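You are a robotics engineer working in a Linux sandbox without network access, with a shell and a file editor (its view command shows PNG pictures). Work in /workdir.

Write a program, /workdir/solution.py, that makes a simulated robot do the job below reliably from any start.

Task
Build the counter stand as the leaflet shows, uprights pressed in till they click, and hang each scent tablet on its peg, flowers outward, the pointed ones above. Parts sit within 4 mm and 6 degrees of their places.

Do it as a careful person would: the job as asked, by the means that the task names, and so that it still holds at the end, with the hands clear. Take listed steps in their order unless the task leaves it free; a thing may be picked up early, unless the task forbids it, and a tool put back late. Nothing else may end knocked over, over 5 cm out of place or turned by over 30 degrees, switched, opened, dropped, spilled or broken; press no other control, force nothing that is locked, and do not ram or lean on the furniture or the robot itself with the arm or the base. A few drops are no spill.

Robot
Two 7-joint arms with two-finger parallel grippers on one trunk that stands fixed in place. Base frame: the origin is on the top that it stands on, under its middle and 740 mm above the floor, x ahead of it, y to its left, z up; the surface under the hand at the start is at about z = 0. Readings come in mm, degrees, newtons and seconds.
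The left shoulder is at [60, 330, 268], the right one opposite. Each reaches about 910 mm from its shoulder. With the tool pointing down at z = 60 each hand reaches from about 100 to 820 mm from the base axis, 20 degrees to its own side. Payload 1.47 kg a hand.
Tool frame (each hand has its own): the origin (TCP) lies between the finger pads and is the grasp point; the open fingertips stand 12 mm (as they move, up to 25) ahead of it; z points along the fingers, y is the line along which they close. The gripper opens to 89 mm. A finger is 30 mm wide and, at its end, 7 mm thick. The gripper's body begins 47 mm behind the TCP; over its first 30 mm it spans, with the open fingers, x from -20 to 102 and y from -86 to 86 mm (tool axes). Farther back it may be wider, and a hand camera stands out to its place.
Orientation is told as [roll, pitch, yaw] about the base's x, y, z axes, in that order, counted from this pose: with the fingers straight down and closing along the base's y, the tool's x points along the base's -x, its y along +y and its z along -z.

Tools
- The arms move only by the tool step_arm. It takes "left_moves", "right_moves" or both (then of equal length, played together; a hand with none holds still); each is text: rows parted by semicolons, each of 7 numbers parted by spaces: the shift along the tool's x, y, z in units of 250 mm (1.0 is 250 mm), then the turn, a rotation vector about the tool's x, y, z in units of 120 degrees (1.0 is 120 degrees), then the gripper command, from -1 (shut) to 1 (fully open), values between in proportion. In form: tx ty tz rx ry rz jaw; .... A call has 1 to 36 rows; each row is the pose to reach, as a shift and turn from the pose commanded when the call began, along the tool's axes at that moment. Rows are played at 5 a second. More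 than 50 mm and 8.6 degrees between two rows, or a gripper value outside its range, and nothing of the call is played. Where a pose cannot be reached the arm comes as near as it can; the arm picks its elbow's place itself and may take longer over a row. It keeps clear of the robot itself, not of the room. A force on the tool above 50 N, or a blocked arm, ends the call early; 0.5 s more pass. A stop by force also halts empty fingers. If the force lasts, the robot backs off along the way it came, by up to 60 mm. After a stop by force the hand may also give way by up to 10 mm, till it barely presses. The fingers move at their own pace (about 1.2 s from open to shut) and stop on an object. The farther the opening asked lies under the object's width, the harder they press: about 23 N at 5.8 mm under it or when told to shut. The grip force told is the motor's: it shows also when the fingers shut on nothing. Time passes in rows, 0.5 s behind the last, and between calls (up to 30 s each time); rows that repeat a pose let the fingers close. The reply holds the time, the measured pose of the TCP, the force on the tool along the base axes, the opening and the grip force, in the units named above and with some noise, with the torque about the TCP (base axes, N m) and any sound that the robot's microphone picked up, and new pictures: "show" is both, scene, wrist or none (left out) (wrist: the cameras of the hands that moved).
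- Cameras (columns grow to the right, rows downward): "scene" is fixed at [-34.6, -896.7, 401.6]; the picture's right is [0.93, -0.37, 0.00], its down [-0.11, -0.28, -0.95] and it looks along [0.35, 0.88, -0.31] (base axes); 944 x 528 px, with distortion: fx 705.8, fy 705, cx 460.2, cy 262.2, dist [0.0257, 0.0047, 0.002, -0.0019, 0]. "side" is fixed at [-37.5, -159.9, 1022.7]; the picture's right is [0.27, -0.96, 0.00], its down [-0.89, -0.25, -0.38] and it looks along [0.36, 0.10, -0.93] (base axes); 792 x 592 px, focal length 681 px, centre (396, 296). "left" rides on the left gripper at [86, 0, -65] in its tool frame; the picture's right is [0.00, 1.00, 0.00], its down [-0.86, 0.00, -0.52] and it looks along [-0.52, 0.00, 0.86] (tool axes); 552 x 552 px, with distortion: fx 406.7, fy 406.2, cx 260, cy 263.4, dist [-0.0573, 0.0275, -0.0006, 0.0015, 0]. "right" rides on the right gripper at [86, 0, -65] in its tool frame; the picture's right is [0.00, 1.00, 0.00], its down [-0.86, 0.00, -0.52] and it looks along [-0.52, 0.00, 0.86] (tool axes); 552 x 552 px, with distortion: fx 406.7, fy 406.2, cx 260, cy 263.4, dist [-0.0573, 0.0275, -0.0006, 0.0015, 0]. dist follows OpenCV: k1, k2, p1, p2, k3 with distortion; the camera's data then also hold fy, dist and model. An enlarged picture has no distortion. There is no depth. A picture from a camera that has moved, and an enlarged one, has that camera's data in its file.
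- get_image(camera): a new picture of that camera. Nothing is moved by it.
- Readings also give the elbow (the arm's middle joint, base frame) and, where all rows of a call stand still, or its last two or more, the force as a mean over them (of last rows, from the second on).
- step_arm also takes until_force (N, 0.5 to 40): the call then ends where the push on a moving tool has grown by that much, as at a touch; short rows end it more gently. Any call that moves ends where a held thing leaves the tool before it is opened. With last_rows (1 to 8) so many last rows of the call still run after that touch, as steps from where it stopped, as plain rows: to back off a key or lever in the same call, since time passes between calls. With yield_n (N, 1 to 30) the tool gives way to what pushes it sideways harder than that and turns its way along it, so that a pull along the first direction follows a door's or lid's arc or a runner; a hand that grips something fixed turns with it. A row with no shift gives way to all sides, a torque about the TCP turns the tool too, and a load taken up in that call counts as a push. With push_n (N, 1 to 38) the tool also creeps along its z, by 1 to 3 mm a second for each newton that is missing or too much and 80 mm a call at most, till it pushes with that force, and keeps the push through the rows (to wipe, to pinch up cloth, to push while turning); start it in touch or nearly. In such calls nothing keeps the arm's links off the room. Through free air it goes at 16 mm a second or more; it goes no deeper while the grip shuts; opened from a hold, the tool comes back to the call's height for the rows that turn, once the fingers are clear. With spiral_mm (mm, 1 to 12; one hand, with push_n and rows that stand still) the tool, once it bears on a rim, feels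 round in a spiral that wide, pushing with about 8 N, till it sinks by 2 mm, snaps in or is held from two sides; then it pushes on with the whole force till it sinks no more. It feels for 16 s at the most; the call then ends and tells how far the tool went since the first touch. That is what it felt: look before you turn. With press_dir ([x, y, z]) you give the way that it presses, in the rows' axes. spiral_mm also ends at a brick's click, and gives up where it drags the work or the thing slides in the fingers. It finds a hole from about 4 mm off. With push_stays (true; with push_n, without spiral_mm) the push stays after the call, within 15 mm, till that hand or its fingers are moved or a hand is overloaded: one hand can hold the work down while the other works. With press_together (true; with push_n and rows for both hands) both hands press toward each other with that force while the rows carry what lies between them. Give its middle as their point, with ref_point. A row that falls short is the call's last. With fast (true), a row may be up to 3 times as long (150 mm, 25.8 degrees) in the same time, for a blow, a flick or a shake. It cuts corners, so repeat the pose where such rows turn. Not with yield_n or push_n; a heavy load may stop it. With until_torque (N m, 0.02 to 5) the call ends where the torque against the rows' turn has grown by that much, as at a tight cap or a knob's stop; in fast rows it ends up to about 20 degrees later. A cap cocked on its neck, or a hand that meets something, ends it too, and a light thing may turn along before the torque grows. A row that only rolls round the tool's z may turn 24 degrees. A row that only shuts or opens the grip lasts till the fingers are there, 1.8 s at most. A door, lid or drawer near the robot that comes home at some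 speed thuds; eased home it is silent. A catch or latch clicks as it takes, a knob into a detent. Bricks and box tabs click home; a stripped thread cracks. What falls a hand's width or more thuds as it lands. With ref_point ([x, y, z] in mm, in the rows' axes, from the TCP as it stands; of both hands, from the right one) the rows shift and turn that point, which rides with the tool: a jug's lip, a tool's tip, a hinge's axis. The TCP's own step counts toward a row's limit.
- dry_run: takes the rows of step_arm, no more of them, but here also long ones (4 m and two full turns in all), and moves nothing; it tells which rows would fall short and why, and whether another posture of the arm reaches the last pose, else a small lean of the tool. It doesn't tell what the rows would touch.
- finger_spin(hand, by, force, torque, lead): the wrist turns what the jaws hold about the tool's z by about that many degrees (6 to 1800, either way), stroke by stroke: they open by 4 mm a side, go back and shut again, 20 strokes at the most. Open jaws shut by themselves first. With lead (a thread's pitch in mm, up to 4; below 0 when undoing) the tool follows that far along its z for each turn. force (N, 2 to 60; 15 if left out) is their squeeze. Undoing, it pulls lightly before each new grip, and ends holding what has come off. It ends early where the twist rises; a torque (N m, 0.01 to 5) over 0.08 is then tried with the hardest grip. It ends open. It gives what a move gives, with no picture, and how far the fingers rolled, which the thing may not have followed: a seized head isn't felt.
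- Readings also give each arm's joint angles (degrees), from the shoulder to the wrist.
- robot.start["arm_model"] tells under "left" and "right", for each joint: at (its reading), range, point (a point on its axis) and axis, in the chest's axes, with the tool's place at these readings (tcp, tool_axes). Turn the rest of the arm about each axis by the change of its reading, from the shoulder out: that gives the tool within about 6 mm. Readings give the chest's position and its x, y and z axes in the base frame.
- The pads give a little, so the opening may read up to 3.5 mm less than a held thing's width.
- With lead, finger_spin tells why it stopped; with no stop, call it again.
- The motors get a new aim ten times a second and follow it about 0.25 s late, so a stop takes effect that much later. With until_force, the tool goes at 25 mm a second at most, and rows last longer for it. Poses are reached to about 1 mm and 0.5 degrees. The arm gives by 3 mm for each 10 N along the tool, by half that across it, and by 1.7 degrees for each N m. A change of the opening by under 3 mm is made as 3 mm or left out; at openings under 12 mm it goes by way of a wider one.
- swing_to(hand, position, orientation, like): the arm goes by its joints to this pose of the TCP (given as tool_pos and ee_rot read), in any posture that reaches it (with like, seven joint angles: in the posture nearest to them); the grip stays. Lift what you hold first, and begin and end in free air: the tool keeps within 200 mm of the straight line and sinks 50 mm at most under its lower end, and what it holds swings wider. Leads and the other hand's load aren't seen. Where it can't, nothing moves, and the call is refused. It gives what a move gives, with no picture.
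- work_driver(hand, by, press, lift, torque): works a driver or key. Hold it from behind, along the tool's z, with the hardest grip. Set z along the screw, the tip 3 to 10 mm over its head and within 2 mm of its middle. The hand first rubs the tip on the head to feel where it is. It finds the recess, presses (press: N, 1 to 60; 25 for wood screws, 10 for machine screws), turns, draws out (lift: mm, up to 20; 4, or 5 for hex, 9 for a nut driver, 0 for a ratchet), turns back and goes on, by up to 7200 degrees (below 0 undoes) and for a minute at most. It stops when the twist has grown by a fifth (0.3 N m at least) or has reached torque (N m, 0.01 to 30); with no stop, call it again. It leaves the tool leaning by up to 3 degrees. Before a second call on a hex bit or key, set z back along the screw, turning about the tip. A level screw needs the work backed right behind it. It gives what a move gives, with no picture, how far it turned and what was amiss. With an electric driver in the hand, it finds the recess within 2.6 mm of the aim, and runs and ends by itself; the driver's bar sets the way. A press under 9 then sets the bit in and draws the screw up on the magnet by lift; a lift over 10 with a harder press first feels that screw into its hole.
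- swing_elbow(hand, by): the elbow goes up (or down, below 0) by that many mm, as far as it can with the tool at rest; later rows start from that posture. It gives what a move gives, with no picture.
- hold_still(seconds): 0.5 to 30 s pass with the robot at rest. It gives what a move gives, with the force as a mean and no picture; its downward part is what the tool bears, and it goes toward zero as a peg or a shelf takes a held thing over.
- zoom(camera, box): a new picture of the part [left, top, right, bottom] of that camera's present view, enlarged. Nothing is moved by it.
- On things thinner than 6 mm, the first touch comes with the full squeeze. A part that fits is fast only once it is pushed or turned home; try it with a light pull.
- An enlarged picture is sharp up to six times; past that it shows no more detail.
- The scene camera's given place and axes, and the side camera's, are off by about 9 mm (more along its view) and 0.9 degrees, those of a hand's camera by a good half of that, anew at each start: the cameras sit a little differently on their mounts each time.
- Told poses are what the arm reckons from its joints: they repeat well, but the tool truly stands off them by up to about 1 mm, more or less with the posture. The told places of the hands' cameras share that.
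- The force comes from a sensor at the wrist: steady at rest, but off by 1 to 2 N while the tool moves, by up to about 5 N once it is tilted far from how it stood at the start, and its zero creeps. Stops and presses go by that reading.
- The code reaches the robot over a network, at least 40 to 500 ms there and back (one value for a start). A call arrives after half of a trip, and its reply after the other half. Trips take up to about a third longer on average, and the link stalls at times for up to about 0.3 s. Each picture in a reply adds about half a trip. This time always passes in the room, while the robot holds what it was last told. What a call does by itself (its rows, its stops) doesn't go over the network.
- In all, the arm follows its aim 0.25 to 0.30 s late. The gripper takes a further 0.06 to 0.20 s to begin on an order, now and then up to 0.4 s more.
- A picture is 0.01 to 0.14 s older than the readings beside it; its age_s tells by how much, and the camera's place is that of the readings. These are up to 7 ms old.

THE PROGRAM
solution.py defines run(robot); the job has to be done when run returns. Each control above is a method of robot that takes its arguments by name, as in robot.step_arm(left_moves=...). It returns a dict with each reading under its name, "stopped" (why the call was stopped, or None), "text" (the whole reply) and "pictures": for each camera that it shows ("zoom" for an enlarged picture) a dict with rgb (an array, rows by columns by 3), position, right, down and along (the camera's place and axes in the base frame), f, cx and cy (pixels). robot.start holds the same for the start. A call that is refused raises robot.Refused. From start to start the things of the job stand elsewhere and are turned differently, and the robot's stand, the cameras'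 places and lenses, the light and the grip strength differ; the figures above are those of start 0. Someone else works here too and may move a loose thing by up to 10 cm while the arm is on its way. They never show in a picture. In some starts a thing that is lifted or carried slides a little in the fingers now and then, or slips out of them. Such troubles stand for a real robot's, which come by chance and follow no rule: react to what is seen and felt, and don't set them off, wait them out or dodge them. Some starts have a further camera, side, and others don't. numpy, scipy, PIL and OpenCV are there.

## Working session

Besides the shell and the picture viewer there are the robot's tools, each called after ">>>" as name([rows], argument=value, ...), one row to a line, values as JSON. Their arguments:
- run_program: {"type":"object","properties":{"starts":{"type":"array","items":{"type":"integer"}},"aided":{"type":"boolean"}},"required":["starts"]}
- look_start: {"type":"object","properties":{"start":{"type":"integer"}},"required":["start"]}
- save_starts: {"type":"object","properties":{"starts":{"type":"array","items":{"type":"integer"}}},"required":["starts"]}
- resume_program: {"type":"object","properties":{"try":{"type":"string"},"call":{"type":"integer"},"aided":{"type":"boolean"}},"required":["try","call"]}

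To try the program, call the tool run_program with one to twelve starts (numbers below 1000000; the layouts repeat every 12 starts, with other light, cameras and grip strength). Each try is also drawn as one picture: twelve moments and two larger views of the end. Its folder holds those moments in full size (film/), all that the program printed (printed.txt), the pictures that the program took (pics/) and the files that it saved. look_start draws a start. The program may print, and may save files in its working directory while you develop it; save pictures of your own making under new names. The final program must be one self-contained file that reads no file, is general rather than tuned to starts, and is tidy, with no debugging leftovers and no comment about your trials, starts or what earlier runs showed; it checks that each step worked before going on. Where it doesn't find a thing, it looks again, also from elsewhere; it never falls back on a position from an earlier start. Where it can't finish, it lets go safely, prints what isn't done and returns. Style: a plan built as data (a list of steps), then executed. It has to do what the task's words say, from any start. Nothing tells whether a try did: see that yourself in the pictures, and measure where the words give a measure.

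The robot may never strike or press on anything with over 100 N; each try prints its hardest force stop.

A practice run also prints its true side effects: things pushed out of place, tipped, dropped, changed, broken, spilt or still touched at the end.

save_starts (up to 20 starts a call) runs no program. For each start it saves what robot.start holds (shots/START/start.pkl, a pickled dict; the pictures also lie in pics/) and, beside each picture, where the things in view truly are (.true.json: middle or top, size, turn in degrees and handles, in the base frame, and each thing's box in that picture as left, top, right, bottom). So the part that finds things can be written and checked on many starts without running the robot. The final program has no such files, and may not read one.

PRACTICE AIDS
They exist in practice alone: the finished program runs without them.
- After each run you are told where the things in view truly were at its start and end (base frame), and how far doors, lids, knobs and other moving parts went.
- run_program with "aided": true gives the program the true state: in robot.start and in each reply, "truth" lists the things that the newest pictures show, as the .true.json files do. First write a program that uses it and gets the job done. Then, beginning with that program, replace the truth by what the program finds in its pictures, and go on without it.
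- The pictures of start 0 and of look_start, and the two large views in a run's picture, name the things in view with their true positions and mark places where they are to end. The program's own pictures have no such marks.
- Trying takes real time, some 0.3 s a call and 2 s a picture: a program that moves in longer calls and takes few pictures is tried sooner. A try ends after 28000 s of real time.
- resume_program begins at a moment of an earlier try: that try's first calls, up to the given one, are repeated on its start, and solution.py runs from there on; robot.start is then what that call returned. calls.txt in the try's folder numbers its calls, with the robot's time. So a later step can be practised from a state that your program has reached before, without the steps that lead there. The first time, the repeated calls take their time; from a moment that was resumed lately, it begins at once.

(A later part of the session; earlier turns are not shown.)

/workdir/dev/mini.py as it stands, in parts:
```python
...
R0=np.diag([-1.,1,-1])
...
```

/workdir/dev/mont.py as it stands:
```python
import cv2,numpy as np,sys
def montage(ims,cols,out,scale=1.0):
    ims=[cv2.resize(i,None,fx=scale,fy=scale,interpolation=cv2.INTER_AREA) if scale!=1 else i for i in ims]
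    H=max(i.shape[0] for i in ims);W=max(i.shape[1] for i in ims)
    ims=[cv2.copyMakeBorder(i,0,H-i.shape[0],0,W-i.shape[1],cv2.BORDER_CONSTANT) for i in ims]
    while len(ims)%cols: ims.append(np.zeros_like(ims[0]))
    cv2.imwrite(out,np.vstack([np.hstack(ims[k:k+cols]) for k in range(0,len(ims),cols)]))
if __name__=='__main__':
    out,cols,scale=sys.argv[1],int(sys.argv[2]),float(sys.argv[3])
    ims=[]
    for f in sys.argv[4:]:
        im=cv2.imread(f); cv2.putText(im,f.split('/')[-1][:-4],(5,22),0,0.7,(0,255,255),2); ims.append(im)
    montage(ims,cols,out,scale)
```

View /workdir/tmp/a.png

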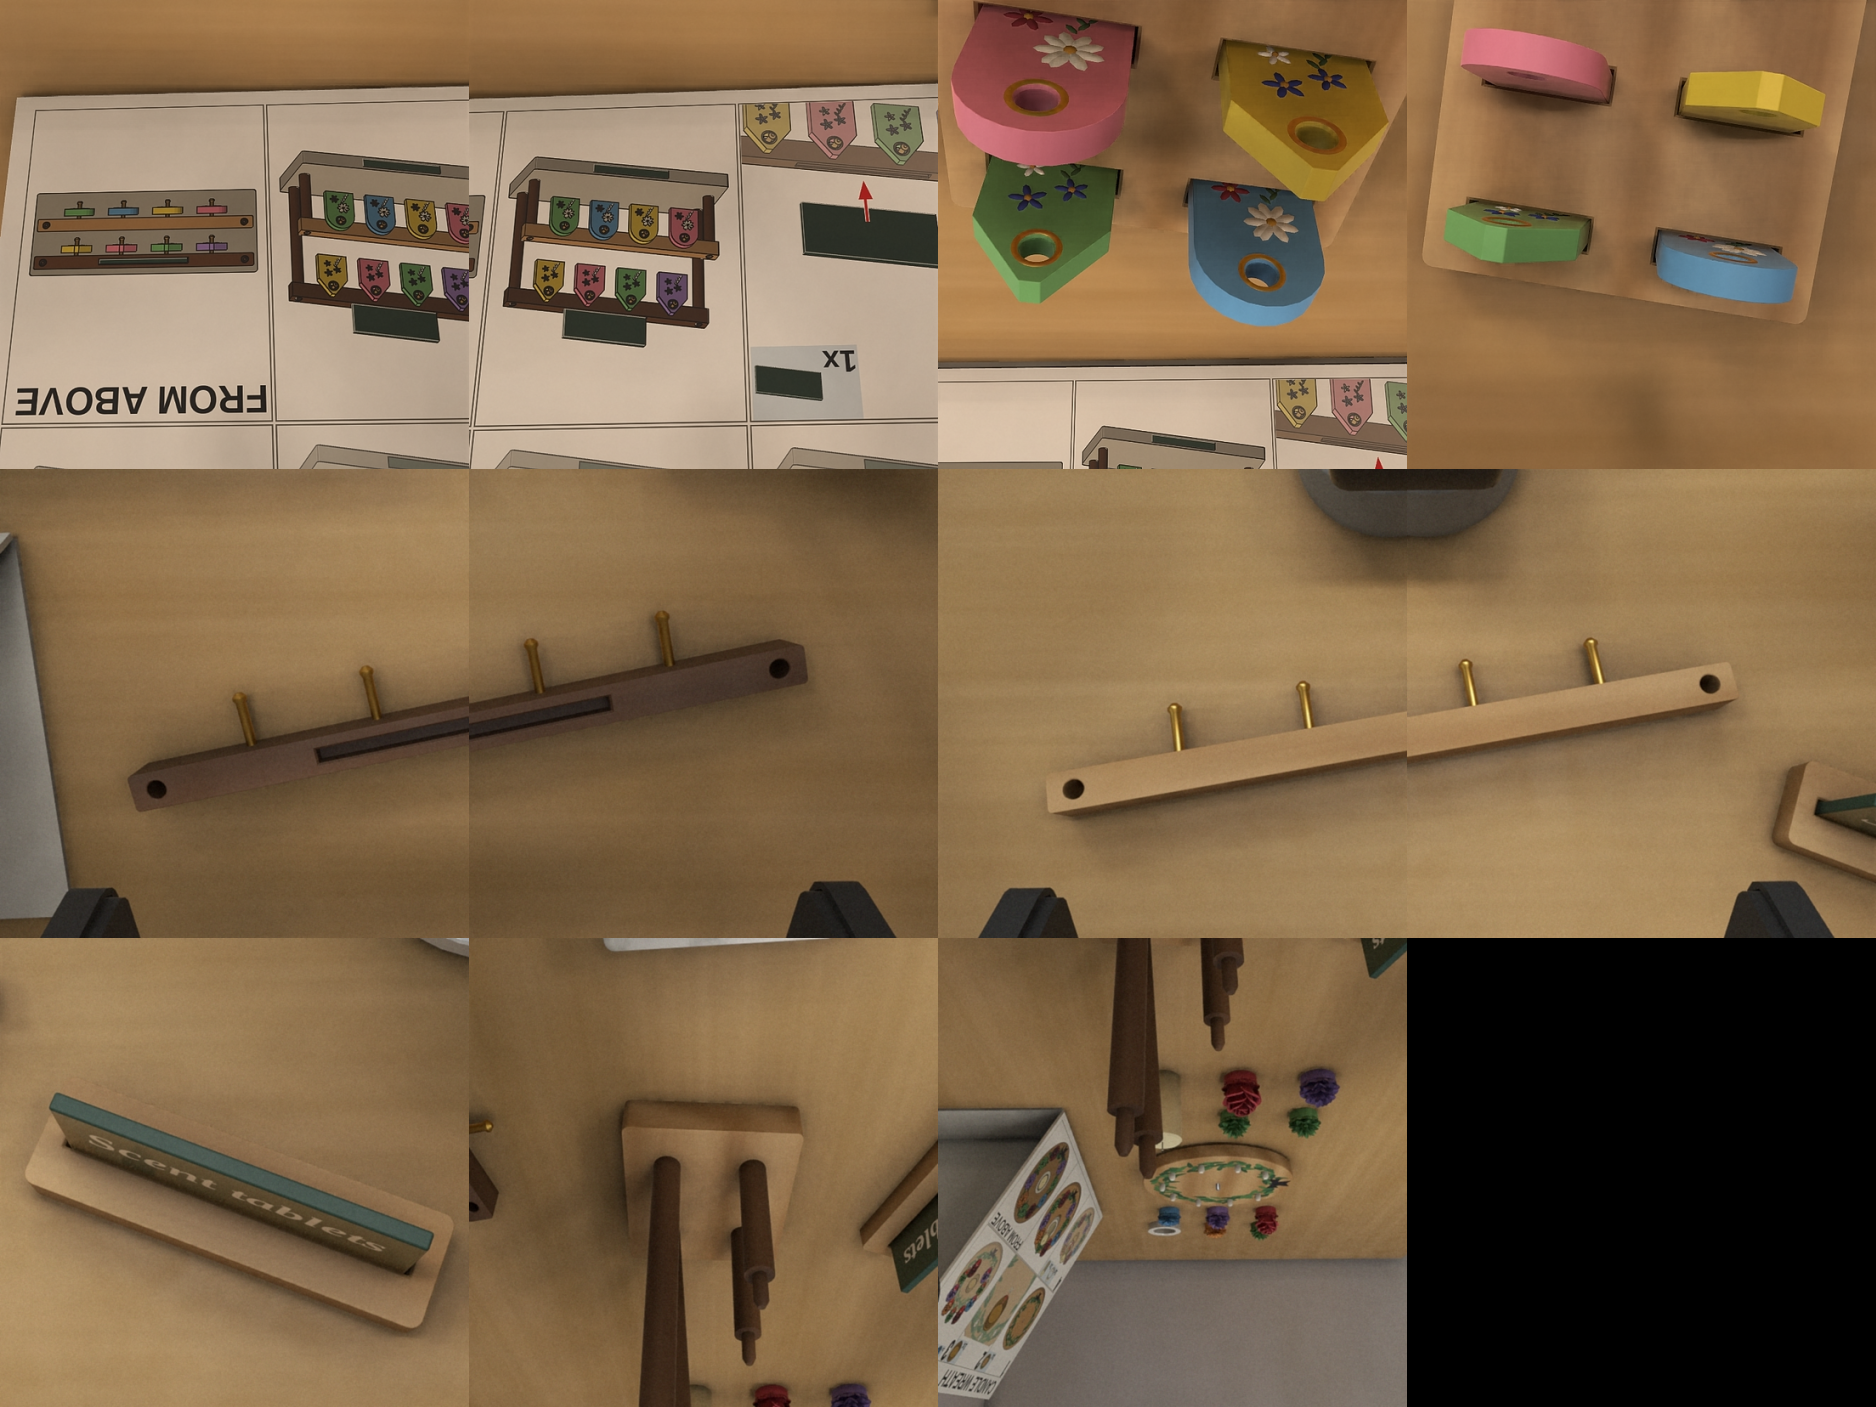

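View /workdir/tmp/b.png

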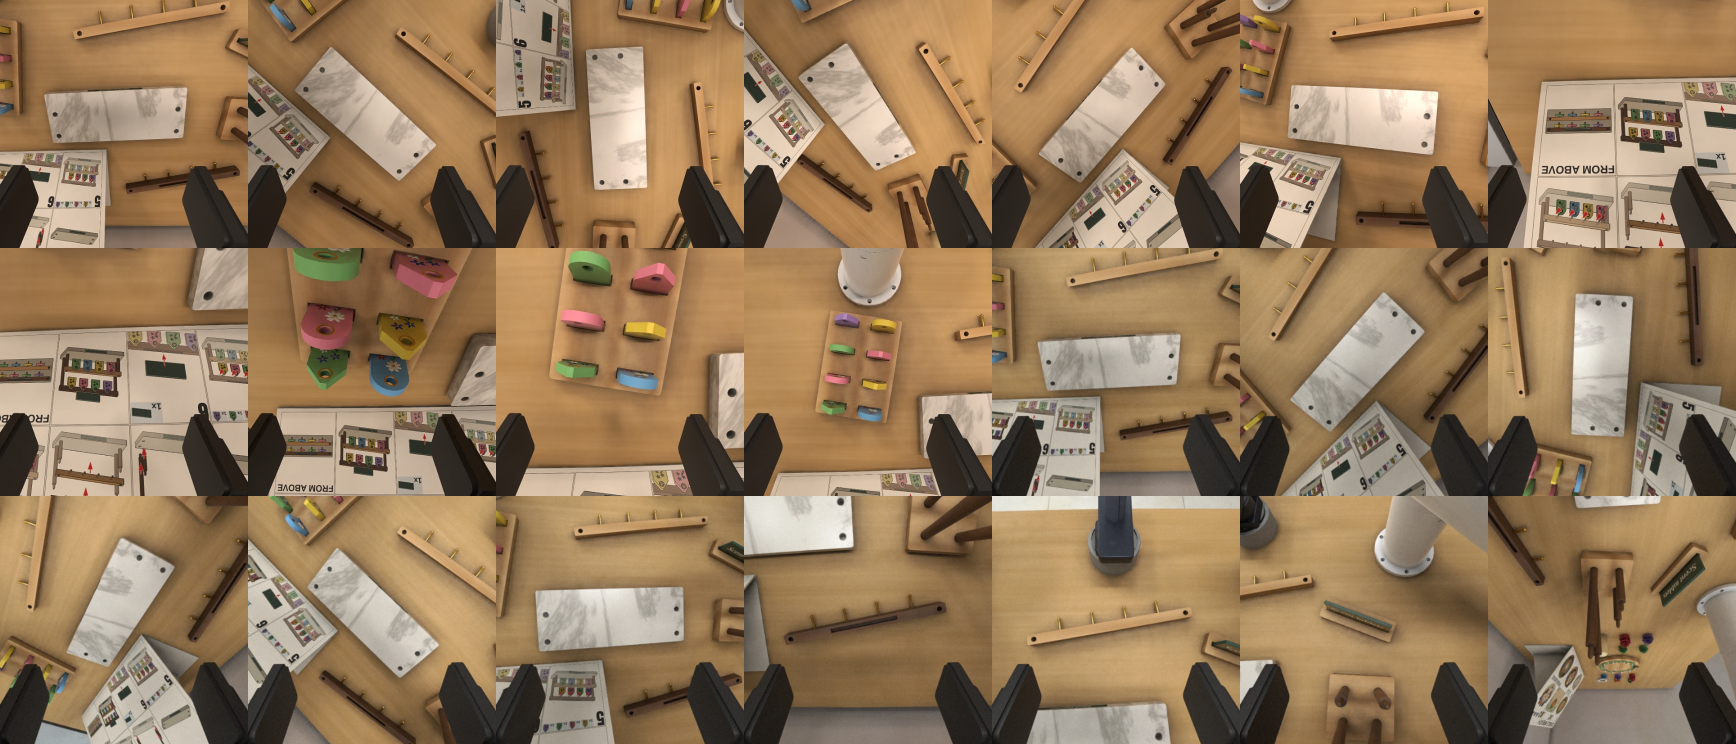

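```bash
cd /workdir; cat > dev/cam0.py <<'EOF'
import numpy as np, cv2
from scipy.spatial.transform import Rotation as Rot
from scipy.optimize import least_squares
class Cam:
    def __init__(s,pic,corr=None):
        s.rgb=pic['rgb']; s.f=np.array([pic['f'],pic.get('fy',pic['f'])]); s.c=np.array([pic['cx'],pic['cy']])
        s.dist=np.array(pic.get('dist',np.zeros(5)),float)
        M=np.array([pic['right'],pic['down'],pic['along']],float).T
        u,_,vt=np.linalg.svd(M); s.R0=u@vt; s.p0=np.array(pic['position'],float)
        s.set(np.zeros(6) if corr is None else corr)
    def set(s,c):
        s.R=s.R0@Rot.from_rotvec(np.radians(c[3:6])).as_matrix(); s.p=s.p0+s.R0@c[:3]; s.fs=1+(c[6] if len(c)>6 else 0); return s
    def project(s,P):
        Q=(np.asarray(P,float)-s.p)@s.R; x=Q[...,0]/Q[...,2]; y=Q[...,1]/Q[...,2]
        k1,k2,p1,p2,k3=s.dist; r2=x*x+y*y; g=1+r2*(k1+r2*(k2+r2*k3))
        return np.stack([x*g+2*p1*x*y+p2*(r2+2*x*x),y*g+p1*(r2+2*y*y)+2*p2*x*y],-1)*s.f*s.fs+s.c
    def ray(s,uv):
        n=(np.asarray(uv,float)-s.c)/s.f/s.fs; x,y=n[...,0].copy(),n[...,1].copy(); k1,k2,p1,p2,k3=s.dist
        for _ in range(8):
            r2=x*x+y*y; g=1+r2*(k1+r2*(k2+r2*k3))
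            x,y=(n[...,0]-2*p1*x*y-p2*(r2+2*x*x))/g,(n[...,1]-p1*(r2+2*y*y)-2*p2*x*y)/g
        d=np.stack([x,y,np.ones_like(x)],-1)@s.R.T
        return d/np.linalg.norm(d,axis=-1,keepdims=True)
    def on_plane(s,uv,z=0,n=(0,0,1)):
        d=s.ray(uv); n=np.array(n,float); return s.p+d*((z-s.p@n)/(d@n))[...,None]
    def rectify(s,O,U,V,w,h,res):
        a,b=np.meshgrid((np.arange(int(w/res))+.5)*res-w/2,(np.arange(int(h/res))+.5)*res-h/2)
        uv=s.project(np.array(O,float)+a[...,None]*np.array(U,float)+b[...,None]*np.array(V,float)).astype(np.float32)
        return cv2.remap(s.rgb,uv[...,0],uv[...,1],cv2.INTER_CUBIC)
EOF
cat > dev/cal0.py <<'EOF'
import pickle,sys; sys.path.insert(0,'dev')
from cam0 import *
L=pickle.load(open('runs/003_start0/log.pkl','rb'))
yaw=np.radians(-87); ex=np.array([np.cos(yaw),np.sin(yaw),0]); ey=np.array([-ex[1],ex[0],0])
H0=np.array([np.array([354,-73,24])+a*ex+b*ey for a in(-140,140) for b in(-10,42)])
def hole(cam,P):
    res=.25
    g=cam.rectify(P,[1,0,0],[0,1,0],44,44,res).astype(np.float32).mean(-1)
    yy,xx=np.mgrid[-32:33,-32:33]*res; r=np.hypot(xx,yy)
    T=np.clip((r-5.3)/1.0+.5,0,1).astype(np.float32)
    sc=cv2.matchTemplate(g,T,cv2.TM_CCOEFF_NORMED); _,mx,_,loc=cv2.minMaxLoc(sc)
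    c=P+np.array([(loc[0]+32+.5)*res-22,(loc[1]+32+.5)*res-22,0])
    for it in range(3):
        ang=np.arange(48)*np.pi/24; rr=np.arange(2.5,8.5,.1)
        pts=c+rr[None,:,None]*np.stack([np.cos(ang),np.sin(ang),0*ang],-1)[:,None]
        uv=cam.project(pts).astype(np.float32); pr=cv2.remap(cam.rgb.astype(np.float32).mean(-1),uv[...,0],uv[...,1],cv2.INTER_CUBIC)
        gr=np.gradient(pr,axis=1); e=rr[gr.argmax(1)]
        A=np.stack([np.cos(ang),np.sin(ang),np.ones(48)],1); s=np.linalg.lstsq(A,e,rcond=None)[0]; c=c+[s[0],s[1],0]
    return cam.project(c),mx,s[2]
out={}
for tag in('base_r','base_l'):
    obs=[]
    for l in L:
        if l['tag']!=tag: continue
        cam=Cam(l['pic']); o=[hole(cam,P) for P in H0]; obs.append((cam,np.array([a[0] for a in o]))); print([(round(a[1],2),round(a[2],2)) for a in o])
    for usef in(0,1):
        def res(x):
            P=x[7:].reshape(4,3); c=x[:7].copy(); c[6]*=usef
            return np.concatenate([(cam.set(c).project(P)-uv).ravel() for cam,uv in obs]+[x[6:7]*1e-3])
        r=least_squares(res,np.r_[np.zeros(7),H0.ravel()])
        cov=np.linalg.inv(r.jac.T@r.jac)*np.mean(r.fun**2)
        print(tag,'corr',r.x[:7].round(3),'sd',np.sqrt(np.diag(cov))[:7].round(3),'rms',np.sqrt(np.mean(r.fun**2)))
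        P=r.x[7:].reshape(4,3); print(np.c_[(P-[354,-73,0])@ex,(P-[354,-73,0])@ey,P[:,2]].round(2))
        if not usef: out[tag[-1]]=r.x[:6]; print(r.fun[:-1].reshape(-1,8).round(2))
pickle.dump(out,open('tmp/corr003.pkl','wb'))
EOF
python3 dev/cal0.py
```

```text
[(0.94, np.float64(5.77)), (0.96, np.float64(5.69)), (0.96, np.float64(5.65)), (0.96, np.float64(5.63))]
[(0.95, np.float64(5.69)), (0.96, np.float64(5.65)), (0.95, np.float64(5.64)), (0.97, np.float64(5.59))]
[(0.94, np.float64(5.67)), (0.96, np.float64(5.7)), (0.95, np.float64(5.68)), (0.96, np.float64(5.73))]
[(0.94, np.float64(5.68)), (0.96, np.float64(5.66)), (0.96, np.float64(5.59)), (0.96, np.float64(5.72))]
[(0.96, np.float64(5.62)), (0.97, np.float64(5.62)), (0.95, np.float64(5.6)), (0.97, np.float64(5.59))]
[(0.88, np.float64(6.15)), (0.95, np.float64(5.74)), (0.96, np.float64(5.6)), (0.96, np.float64(5.65))]
base_r corr [ 3.291 -3.52  -0.396  0.321 -0.069 -0.545 -0.   ] sd [4.0000e-01 2.8900e-01 1.5990e+00 3.8000e-02 5.5000e-02 1.7400e-01
 7.9143e+01] rms 0.07914330832769395
[[-138.69  -12.94   23.6 ]
 [-138.7    41.82   23.5 ]
 [ 140.32  -12.6    23.59]
 [ 140.01   41.78   24.23]]
[[ 0.01 -0.04 -0.12 -0.01  0.22  0.1   0.03  0.03]
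 [-0.1   0.04 -0.02  0.09 -0.    0.16 -0.05  0.11]
 [ 0.02  0.04 -0.1   0.09  0.09 -0.04  0.11 -0.14]
 [ 0.03 -0.02  0.04 -0.02  0.06 -0.15 -0.02  0.  ]
 [ 0.05 -0.13 -0.06 -0.07 -0.05  0.15  0.02 -0.07]
 [-0.11  0.03 -0.01 -0.05 -0.04 -0.07  0.03 -0.02]]
base_r corr [ 3.296e+00 -3.534e+00 -3.890e-01  3.200e-01 -6.900e-02 -5.510e-01
 -1.000e-03] sd [0.4   0.294 1.597 0.038 0.054 0.175 0.003] rms 0.079094838445075
[[-138.79  -12.98   23.62]
 [-138.81   41.82   23.53]
 [ 140.42  -12.6    23.62]
 [ 140.11   41.81   24.26]]
[(0.96, np.float64(5.41)), (0.97, np.float64(5.33)), (0.96, np.float64(5.5)), (0.96, np.float64(5.44))]
[(0.96, np.float64(5.4)), (0.97, np.float64(5.48)), (0.96, np.float64(5.38)), (0.97, np.float64(5.4))]
[(0.95, np.float64(5.51)), (0.97, np.float64(5.49)), (0.96, np.float64(5.47)), (0.96, np.float64(5.47))]
[(0.96, np.float64(5.54)), (0.97, np.float64(5.49)), (0.96, np.float64(5.25)), (0.96, np.float64(5.09))]
[(0.96, np.float64(5.41)), (0.97, np.float64(5.37)), (0.96, np.float64(5.56)), (0.97, np.float64(5.29))]
[(0.95, np.float64(5.43)), (0.97, np.float64(5.48)), (0.96, np.float64(5.54)), (0.97, np.float64(5.47))]
base_l corr [-0.474 -5.47   5.669 -0.06  -0.05   1.207  0.   ] sd [7.80000e-01 5.70000e-01 2.16100e+00 7.40000e-02 1.05000e-01 2.76000e-01
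 1.43399e+02] rms 0.14339920806479237
[[-137.97   -9.38   22.76]
 [-137.15   44.34   22.55]
 [ 136.21  -14.13   22.74]
 [ 136.87   39.34   23.39]]
[[ 0.05  0.08  0.2   0.1   0.3   0.2   0.27  0.24]
 [-0.12  0.02 -0.01  0.18 -0.    0.05 -0.1   0.14]
 [-0.08  0.14 -0.06  0.17  0.01  0.02 -0.13 -0.12]
 [ 0.35 -0.07  0.03 -0.14 -0.11 -0.16 -0.14 -0.19]
 [-0.1  -0.15 -0.01 -0.13 -0.11  0.08 -0.04  0.02]
 [ 0.11 -0.21  0.1  -0.04 -0.24 -0.22 -0.2   0.  ]]
base_l corr [-0.395 -5.151  0.968 -0.031 -0.054  1.059  0.019] sd [0.682 0.503 2.218 0.065 0.091 0.242 0.005] rms 0.12313715517930257
[[-137.11   -9.48   22.41]
 [-136.36   43.92   22.19]
 [ 135.42  -13.48   22.34]
 [ 135.93   39.66   22.87]]
```

```bash
cd /workdir; cat >> dev/cal0.py <<'EOF'
print('constrained')
for tag in('base_r','base_l'):
    obs=[]
    for l in L:
        if l['tag']!=tag: continue
        cam=Cam(l['pic']); o=[hole(cam,P) for P in H0]; obs.append((cam,np.array([a[0] for a in o])))
    def res(x):
        yaw=np.radians(x[8]); ex=np.array([np.cos(yaw),np.sin(yaw),0]); ey=np.array([-ex[1],ex[0],0])
        P=np.array([np.array([x[6],x[7],24])+a*ex+b*ey for a in(-x[9],x[9]) for b in(42-x[10],42)])
        return np.concatenate([(cam.set(x[:6]).project(P)-uv).ravel() for cam,uv in obs]+[[(x[8]+87)*3]])
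    r=least_squares(res,np.r_[np.zeros(6),354,-73,-87,140,54]); print(r.x.round(2),np.sqrt(np.mean(r.fun**2)))
    out[tag[-1]]=r.x[:6]
pickle.dump(out,open('tmp/corr003.pkl','wb'))
EOF
python3 dev/cal0.py | tail -4
cat > dev/meas0.py <<'EOF'
import pickle,sys; sys.path.insert(0,'dev')
from cam0 import *
from mont import montage
L=pickle.load(open('runs/003_start0/log.pkl','rb')); C=pickle.load(open('tmp/corr003.pkl','rb'))
def ax(y):
    y=np.radians(y); ex=np.array([np.cos(y),np.sin(y),0]); return ex,np.array([-ex[1],ex[0],0])
def grid(im,w,h,res,step=10):
    im=im[...,::-1].copy()
    for a in np.arange(-(w//2//step)*step,w/2,step):
        x=int((a+w/2)/res); im[:,x]=im[:,x]*.5+np.array([255,255,0])*(.5 if a else 0); cv2.putText(im,str(int(a)),(x+1,12),0,.35,(255,255,255),1)
    for b in np.arange(-(h//2//step)*step,h/2,step):
        y=int((b+h/2)/res); im[y]=im[y]*.5+np.array([255,255,0])*(.5 if b else 0); cv2.putText(im,str(int(b)),(1,y-2),0,.35,(255,255,255),1)
    return im
Z=np.array([0,0,1.])
if __name__=='__main__':
    ims=[]
    for i in(22,23):
        ex,ey=ax(-78); cam=Cam(L[i]['pic'],C['l']); ims.append(grid(cam.rectify([527,98,22],-ex,ey,320,60,.2),320,60,.2))
    for i in(25,26):
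        ex,ey=ax(-81); cam=Cam(L[i]['pic'],C['l']); ims.append(grid(cam.rectify([145,-10,22],-ex,ey,320,60,.2),320,60,.2))
    montage(ims,1,'tmp/a.png')
    ex,ey=ax(-99); cam=Cam(L[11]['pic'],C['r']); ims=[]
    for c in([266,-389,37],[329,-330,37],[318,-398,37],[276,-322,37]):
        ims.append(grid(cam.rectify(np.array(c)-5*ey,ex,-Z,56,72,.125),56,72,.125,5))
    montage(ims,4,'tmp/b.png')
EOF
python3 dev/meas0.py
```

```text
[ 3.3500e+00 -3.7700e+00  2.0000e-02  2.8000e-01 -8.0000e-02 -4.9000e-01
  3.5379e+02 -7.3800e+01 -8.7010e+01  1.3921e+02  5.4540e+01] 0.10831030473315534
[-2.9100e+00 -4.4800e+00  8.4300e+00  3.0000e-02  2.8000e-01  2.5000e-01
  3.5342e+02 -7.2450e+01 -8.7010e+01  1.3579e+02  5.3100e+01] 0.20988321151561917
```

View /workdir/tmp/a.png

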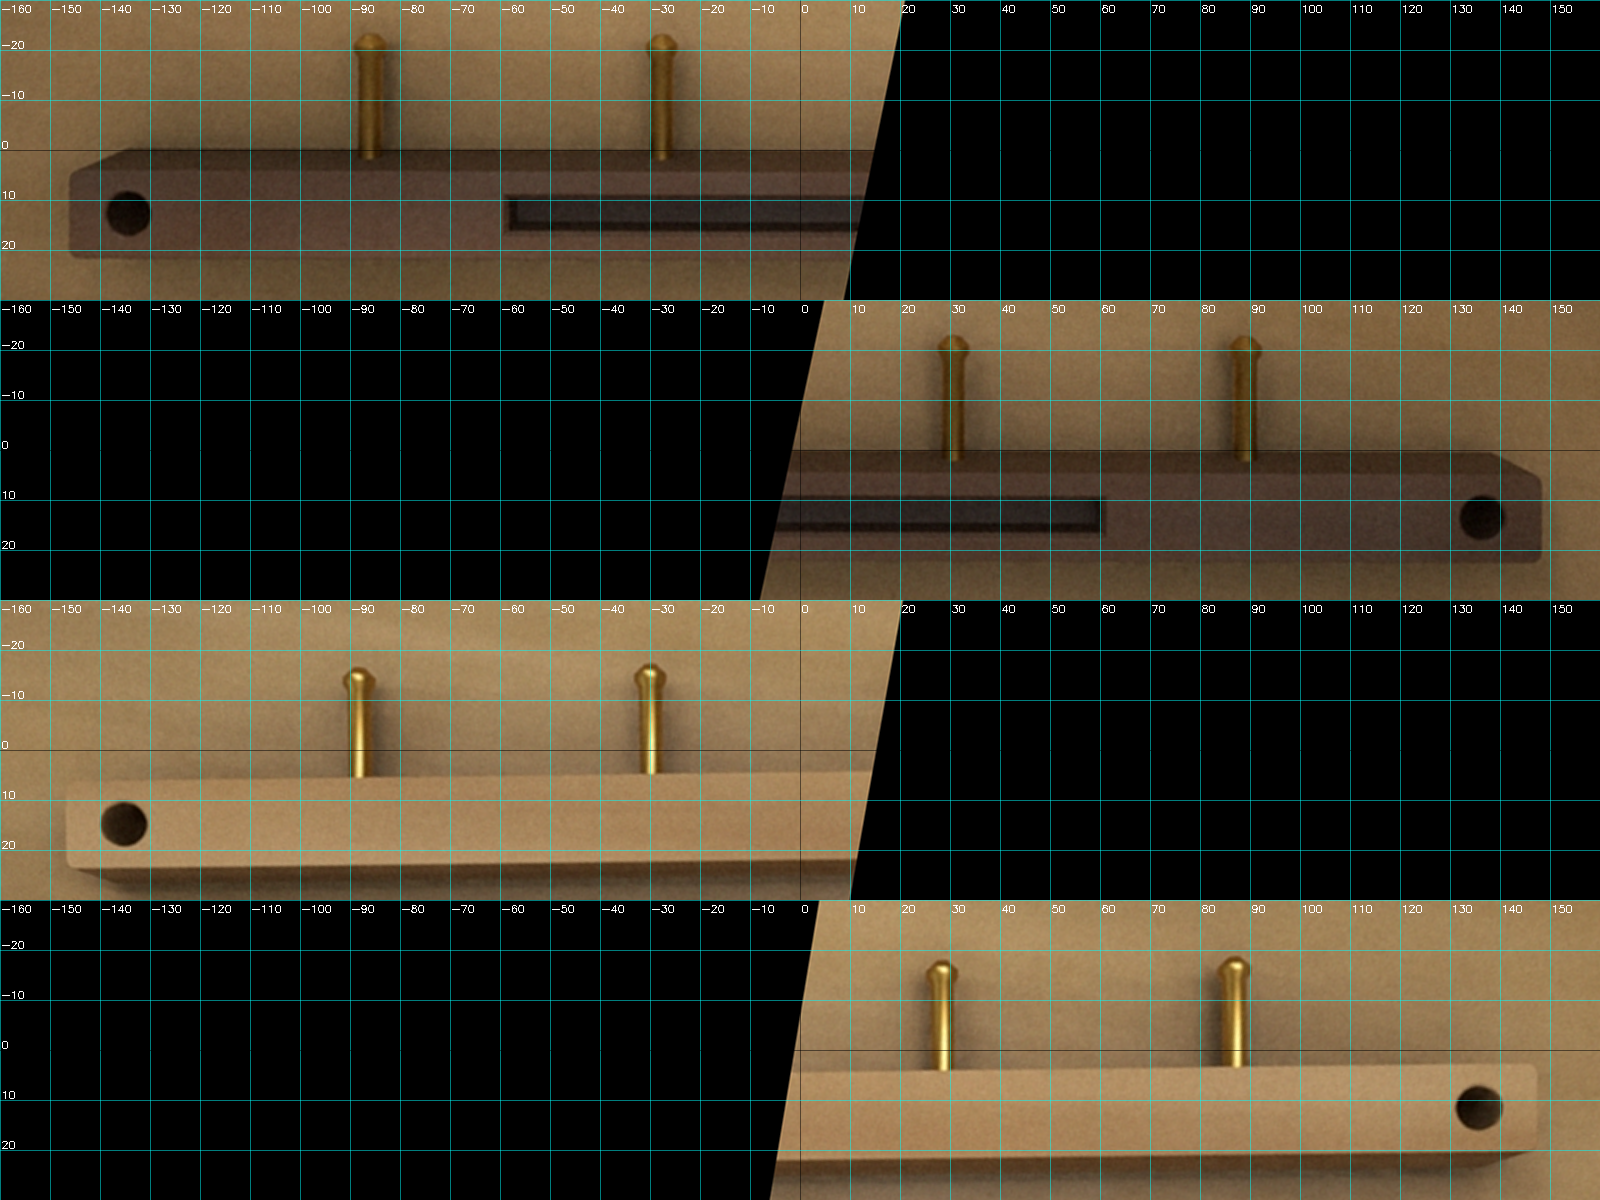

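View /workdir/tmp/b.png

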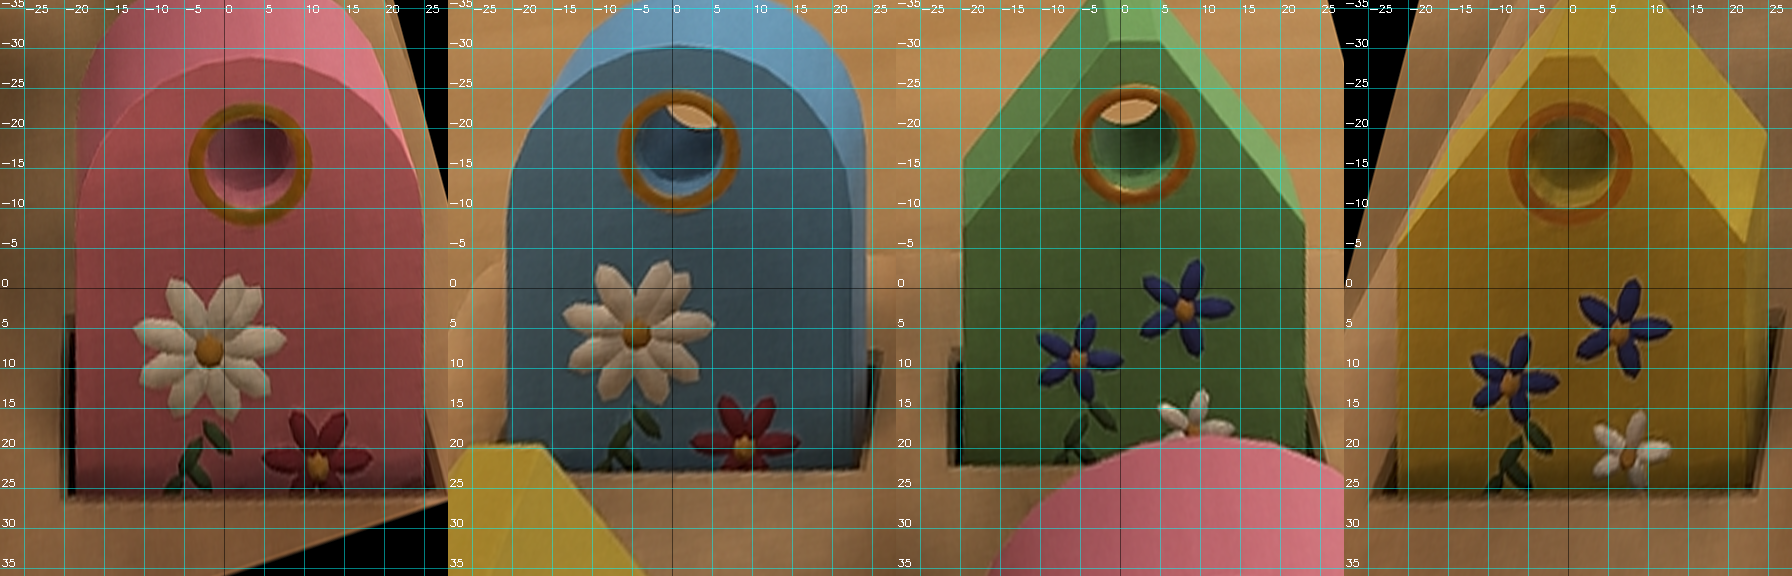

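```bash
cd /workdir; cat >> dev/cal0.py <<'EOF'
print('known dims')
for tag in('base_r','base_l'):
    obs=[]
    for l in L:
        if l['tag']!=tag: continue
        cam=Cam(l['pic']); o=[hole(cam,P) for P in H0]; obs.append((cam,np.array([a[0] for a in o])))
    def res(x):
        yaw=np.radians(x[9]); ex=np.array([np.cos(yaw),np.sin(yaw),0]); ey=np.array([-ex[1],ex[0],0])
        P=np.array([np.array([x[7],x[8],24])+a*ex+b*ey for a in(-138,138) for b in(42-x[10],42)])
        return np.concatenate([(cam.set(x[:7]).project(P)-uv).ravel() for cam,uv in obs]+[[(x[9]+87)*1]])
    r=least_squares(res,np.r_[np.zeros(7),354,-73,-87,54]); np.set_printoptions(suppress=True); print(r.x.round(3),np.sqrt(np.mean(r.fun**2)))
    out[tag[-1]]=r.x[:7]
pickle.dump(out,open('tmp/corr003.pkl','wb'))
EOF
python3 dev/cal0.py | tail -3
cat > dev/meas1.py <<'EOF'
import sys; sys.path.insert(0,'dev')
from meas0 import *
im=L[7]['pic']['rgb'][...,::-1]
big=cv2.resize(im[200:350,20:320],None,fx=5,fy=5,interpolation=cv2.INTER_CUBIC)
cam=Cam(L[30]['pic'],C['l']); cam2=Cam(L[31]['pic'],C['l'])
a=grid(cam.rectify([338.5,206,90],[1,0,0],-Z,50,100,.133),50,100,.133,5)
b=grid(cam2.rectify([338.5,206,90],[1,0,0],-Z,50,100,.133),50,100,.133,5)
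c=grid(cam2.rectify([388,203,175],[1,0,0],-Z,50,100,.133),50,100,.133,5)
d=grid(cam.rectify([338.5,206,40],[1,0,0],-Z,50,100,.133),50,100,.133,5)
montage([a,b,c,d],4,'tmp/b.png'); cv2.imwrite('tmp/a.png',big)
EOF
python3 dev/meas1.py
```

```text
 -87.073  54.061] 0.10914897984811302
[ -2.453  -5.18    3.827  -0.039   0.208   0.359  -0.004 353.905 -72.419
 -87.117  53.966] 0.21833374937314698
```

View /workdir/tmp/a.png

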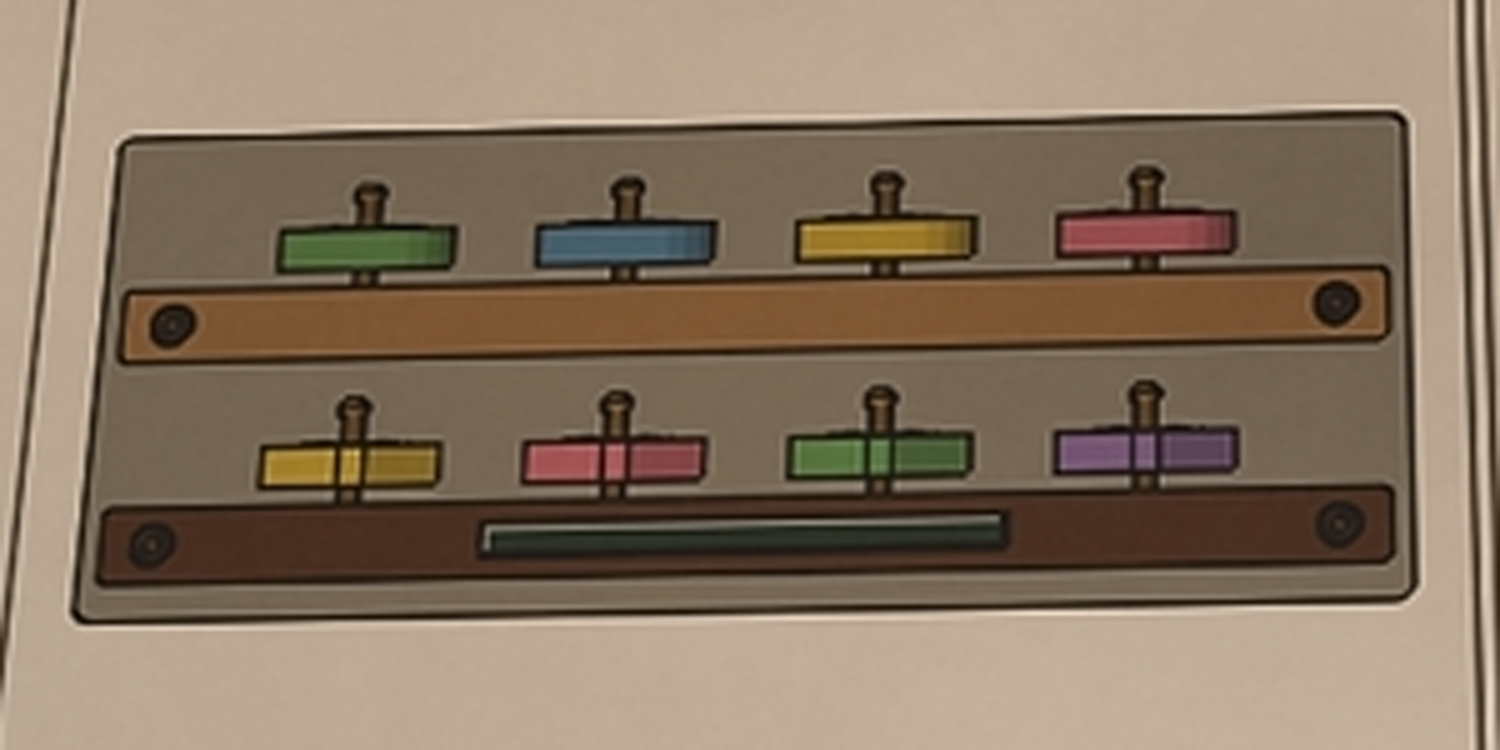

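View /workdir/tmp/b.png

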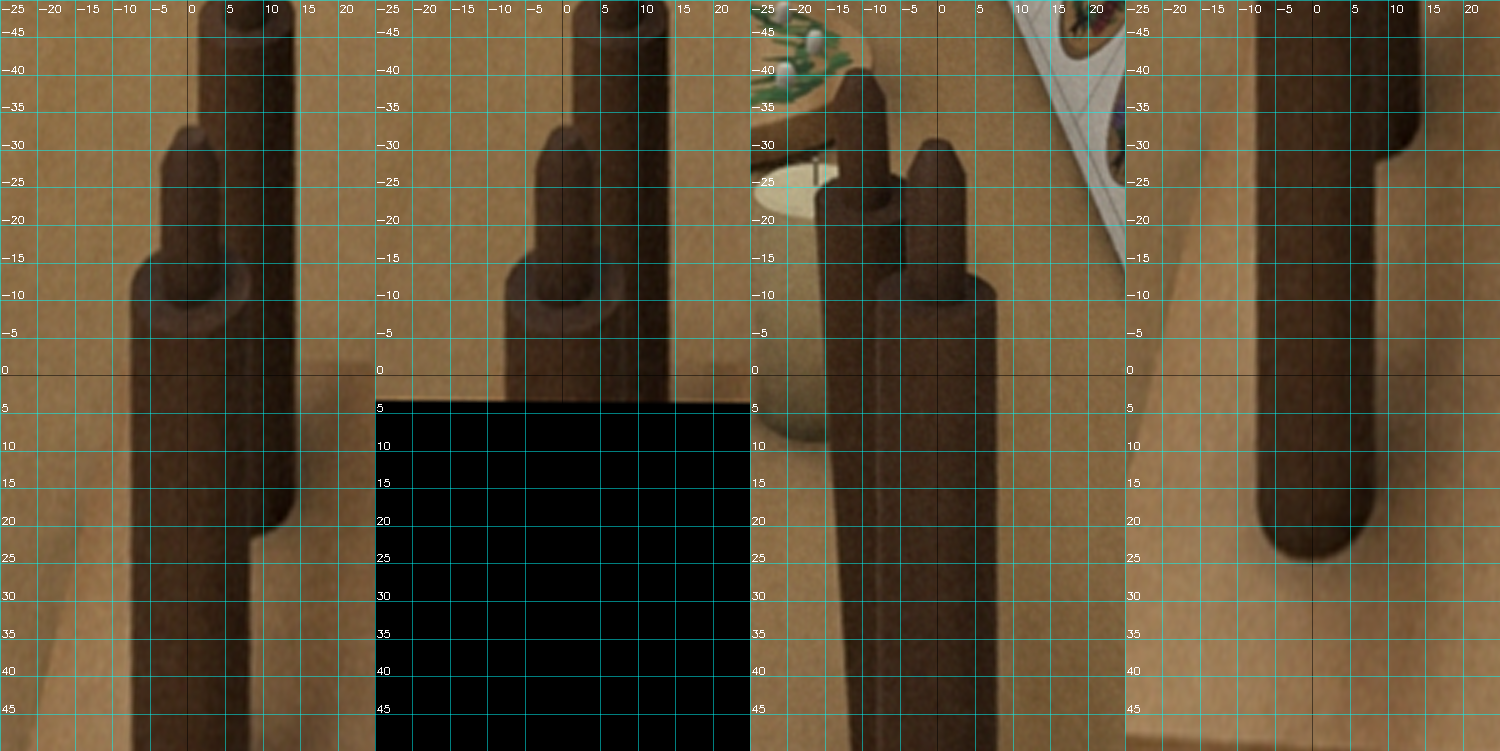

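```bash
cd /workdir; cat > dev/kin0.py <<'EOF'
import numpy as np, pickle, re, ast
from scipy.spatial.transform import Rotation as Rot
np.set_printoptions(suppress=True,precision=1,linewidth=200)
R0=np.diag([-1.,1,-1])
def rpy(r,p,y): return Rot.from_euler('xyz',[r,p,y],degrees=True).as_matrix()@R0
def rot(a,t):
    K=np.array([[0,-a[2],a[1]],[a[2],0,-a[0]],[-a[1],a[0],0]]); return np.eye(3)+np.sin(t)*K+(1-np.cos(t))*K@K
class Kin:
    def __init__(s,start,h):
        m=start['arm_model'][h]; c=np.array(start['chest position'])
        s.q0=np.array(m['at']); s.pt=np.array(m['point'])+c; s.ax=np.array(m['axis']); s.ax/=np.linalg.norm(s.ax,axis=1)[:,None]
        s.tcp=np.array(m['tcp'])+c; s.Rt=np.array(m['tool_axes']).T; s.rng=np.array(m['range'])
    def fk(s,q):
        R=np.eye(3); t=np.zeros(3); P=[];A=[]
        for i in range(7):
            P.append(R@s.pt[i]+t); A.append(R@s.ax[i]); Q=rot(s.ax[i],np.radians(q[i]-s.q0[i])); t=t+R@(s.pt[i]-Q@s.pt[i]); R=R@Q
        return R@s.tcp+t,R@s.Rt,np.array(P),np.array(A)
    def ik(s,q,p,R,W=np.ones(7)):
        q=np.array(q,float)
        for it in range(30):
            pc,Rc,P,A=s.fk(q); e=np.r_[(p-pc)/1000,Rot.from_matrix(R@Rc.T).as_rotvec()]
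            if np.abs(e).max()<1e-4: break
            J=np.vstack([np.cross(A,pc-P).T/1000,A.T])*W
            q=q+np.degrees(W*(J.T@np.linalg.solve(J@J.T+1e-6*np.eye(6),e)))
        return q
if __name__=='__main__':
    st=pickle.load(open('shots/0/start.pkl','rb'))
    K={h:Kin(st,h) for h in('left','right')}
    for h in K: print(h,'zero pose points\n',K[h].fk(np.zeros(7))[2],'\n',K[h].fk(np.zeros(7))[3],K[h].fk(np.zeros(7))[:2])
    last={h:(np.array(st[h+'_tool_pos']),rpy(*st[h+'_ee_rot']),np.array(st[h+'_joint angles'])) for h in K}
    for line in open('runs/003_start0/printed.txt'):
        v=[ast.literal_eval(x) for x in re.findall(r'\[[^\]]*\]',line)]; h=line.split()[0]
        p,R,q=np.array(v[0]),rpy(*v[1]),np.array(v[3]); p0,Ra,q0=last[h]; rv=Rot.from_matrix(Ra.T@R).as_rotvec()
        qq=q0
        for t in np.linspace(0,1,21)[1:]: qq=K[h].ik(qq,p0+(p-p0)*t,Ra@Rot.from_rotvec(rv*t).as_matrix())
        print(h,q,'pred-act',qq-q,'fkerr',K[h].fk(q)[0]-p); last[h]=(p,R,q)
EOF
python3 dev/kin0.py
```

```text
left zero pose points
 [[  59.9  330.   267.9]
 [  59.9  330.   267.9]
 [  59.9  330.   560.9]
 [ 112.4  330.1  560.9]
 [  34.8  330.   903.4]
 [  34.8  330.   903.4]
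 [ -41.2  330.  1000.5]] 
 [[ 0.  0. -1.]
 [ 0.  1.  0.]
 [ 0. -0. -1.]
 [ 0.  1. -0.]
 [ 0.  0. -1.]
 [ 0.  1.  0.]
 [ 0.  0. -1.]] (array([ -41.2,  330. , 1150.3]), array([[-1., -0., -0.],
       [ 0., -1., -0.],
       [-0., -0.,  1.]]))
right zero pose points
 [[  59.9 -330.   267.9]
 [  59.9 -330.   267.9]
 [  59.9 -330.   560.9]
 [ 112.4 -330.1  560.9]
 [  35.  -330.1  903.4]
 [  35.  -330.1  903.4]
 [ -41.  -330.  1000.3]] 
 [[ 0.  0.  1.]
 [ 0.  1.  0.]
 [ 0.  0.  1.]
 [-0.  1.  0.]
 [ 0. -0.  1.]
 [-0.  1.  0.]
 [ 0.  0.  1.]] (array([ -41. , -330. , 1150.1]), array([[-1., -0.,  0.],
       [ 0., -1.,  0.],
       [ 0.,  0.,  1.]]))
left [  30.4  -39.1  -21.6  122.7  -13.4   94.2 -167.6] pred-act [ 0.1  0.   0.  -0.  -0.   0.1 -0. ] fkerr [ 0.1  0.1 -0. ]
right [  69.4  -22.2  -20.7  118.6    0.    88.7 -129.4] pred-act [ 0.8 -0.1 -0.7 -0.  -0.2 -0.   0.3] fkerr [-0.3 -0.1 -0. ]
right [ 143.9  -43.3  -73.1   98.7  -31.3  112.7 -150.4] pred-act [-71.3  41.   42.    2.6  29.  -11.9 -32.9] fkerr [-0.3  0.3 -0.6]
right [ 168.9  -65.3  -62.7   92.4  -59.8  138.3 -175.2] pred-act [ -9.9  19.3 -11.4   2.8  12.2 -16.  -11.8] fkerr [ 0.1  0.1 -0.1]
right [ 133.2  -86.3  -38.4  128.6  -48.9  124.8 -143.2] pred-act [-0.   0.  -0.  -0.   0.1  0.   0. ] fkerr [0.1 0.3 0. ]
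right [110.9 -76.9 -44.8 135.6 -37.3  86.  -56.7] pred-act [ 0.3 -0.2 -0.  -0.2 -0.2  0.3  0.2] fkerr [-0.3  0.1 -0.2]
right [  40.2   27.9   -0.4   68.     7.7  116.4 -142.5] pred-act [138.  -89.1 -86.3  -3.2 -46.   11.7  37.9] fkerr [ 0.2  0.1 -0.3]
right [  29.7  -33.2  -42.6  146.   -25.6   52.  -175.7] pred-act [-12.5   4.6  11.2   0.7   9.4  -2.8  -7.3] fkerr [-0.3  0.2 -0.3]
right [  37.9  -33.1  -34.6  148.3  -24.3   52.3 -159.8] pred-act [-3.4  1.1  3.1  0.2  2.5 -0.8 -2. ] fkerr [0.2 0.1 0.1]
right [  16.8  -82.3  -36.   180.6  -41.1   67.6 -161.6] pred-act [-4.5  2.5  4.8  0.6  5.8 -3.5 -4.2] fkerr [-0.3  0.  -0.3]
right [  65.9  -20.5  -67.3  137.   -17.4   78.1 -168.1] pred-act [-9.   5.2  7.9  0.2  4.6 -1.5 -4.7] fkerr [-0.5 -0.2 -0.5]
right [  55.3  -36.5  -46.3  130.   -15.1  106.4 -158.6] pred-act [ 0.5 -0.3 -0.3 -0.  -0.2  0.1  0.4] fkerr [0.  0.3 0.2]
right [  52.5  -46.4  -32.5  121.4  -23.1   99.2 -155.1] pred-act [ 0.3 -0.1 -0.1 -0.  -0.2  0.2  0.2] fkerr [0.2 0.3 0.1]
left [  40.3  -20.    -1.4  112.    -0.5   88.  -141.1] pred-act [-0.6  0.1  0.4 -0.1  0.2  0.  -0.2] fkerr [-0.4 -0.1 -0.3]
left [  47.3    1.1    9.1   97.3    8.1   87.  -124.3] pred-act [ 0.5 -0.  -0.6 -0.1 -0.   0.1 -0. ] fkerr [-0.3 -0.3 -0.3]
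left [  43.5   21.4   11.2   71.7   -0.5  107.4 -170.4] pred-act [ 0.7  0.  -1.  -0.2  0.3  0.1 -0.3] fkerr [-0.2  0.3 -0.3]
left [  27.3   72.4  122.2   55.3  -90.8  150.3 -175.4] pred-act [  21.1  -43.7 -106.     6.6   73.7  -37.5  -27.7] fkerr [ 0.2  0.1 -0.3]
left [  -1.5   96.2  144.5  112.7  -70.   142.5 -122.4] pred-act [ 0.4  0.2  0.3 -0.1 -0.2  0.4  0.1] fkerr [-0.1  0.3 -0.3]
left [-11.3 100.6 140.7 120.3 -75.3 113.7 -27.1] pred-act [-0.2 -0.1 -0.2  0.   0.1 -0.2 -0.1] fkerr [-0.1 -0.2  0.4]
left [  35.6   69.1  115.5   21.   -77.8  137.9 -101.3] pred-act [ 0.1 -0.9 -4.8 -0.7  4.1 -0.9 -0.7] fkerr [-0.7 -0.2  0.1]
left [-22.8  87.7 138.9 112.7 -63.8 133.  -78.8] pred-act [ -3081.1   4282.7   4054.3 -12594.7  16301.9   7883.   -4779.9] fkerr [0.4 0.  0.1]
left [ -14.3   87.9  126.7   71.7  -77.5  134.6 -110.2] pred-act [ 0.1  0.1  0.1 -0.1 -0.2  0.1  0. ] fkerr [-0.4 -0.1  0.4]
left [-22.8  87.8 139.  112.8 -63.6 133.  -78.4] pred-act [-0.1 -0.1 -0.1 -0.1  0.  -0.1 -0.1] fkerr [-0.4 -0.   0. ]
left [-16.3 100.6 115.6 109.2 -43.6 109.  -69.8] pred-act [ 4.7  7.9  6.3 -1.  -5.1  6.2  5.2] fkerr [-0.2 -0.1  0.5]
left [-52.4  97.6 116.9 115.3 -32.6 128.4 -87.6] pred-act [ 6.1  9.8  6.3 -1.5 -2.2  6.1  9.4] fkerr [-0.4 -0.3 -0.3]
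left [-34.3  68.8 133.8 105.9 -52.2 121.3 -89. ] pred-act [ 0.1  0.1  0.  -0.  -0.1  0.1  0.1] fkerr [-0.   0.   0.1]
left [-32.5  59.6 103.8 119.1 -56.8  86.3  -0.5] pred-act [-0.  -0.   0.  -0.1  0.1  0.  -0.1] fkerr [-0.3 -0.2 -0.3]
left [-23.3  44.7 101.9 102.1 -46.7 114.1  -7.2] pred-act [ 0.1  0.  -0.1 -0.1 -0.   0.1 -0. ] fkerr [-0.1 -0.2 -0.1]
left [-30.   51.9 113.6 102.6 -47.   99.9  -5.1] pred-act [ 0.  -0.   0.1  0.  -0.   0.1  0. ] fkerr [ 0.2 -0.2 -0.1]
```

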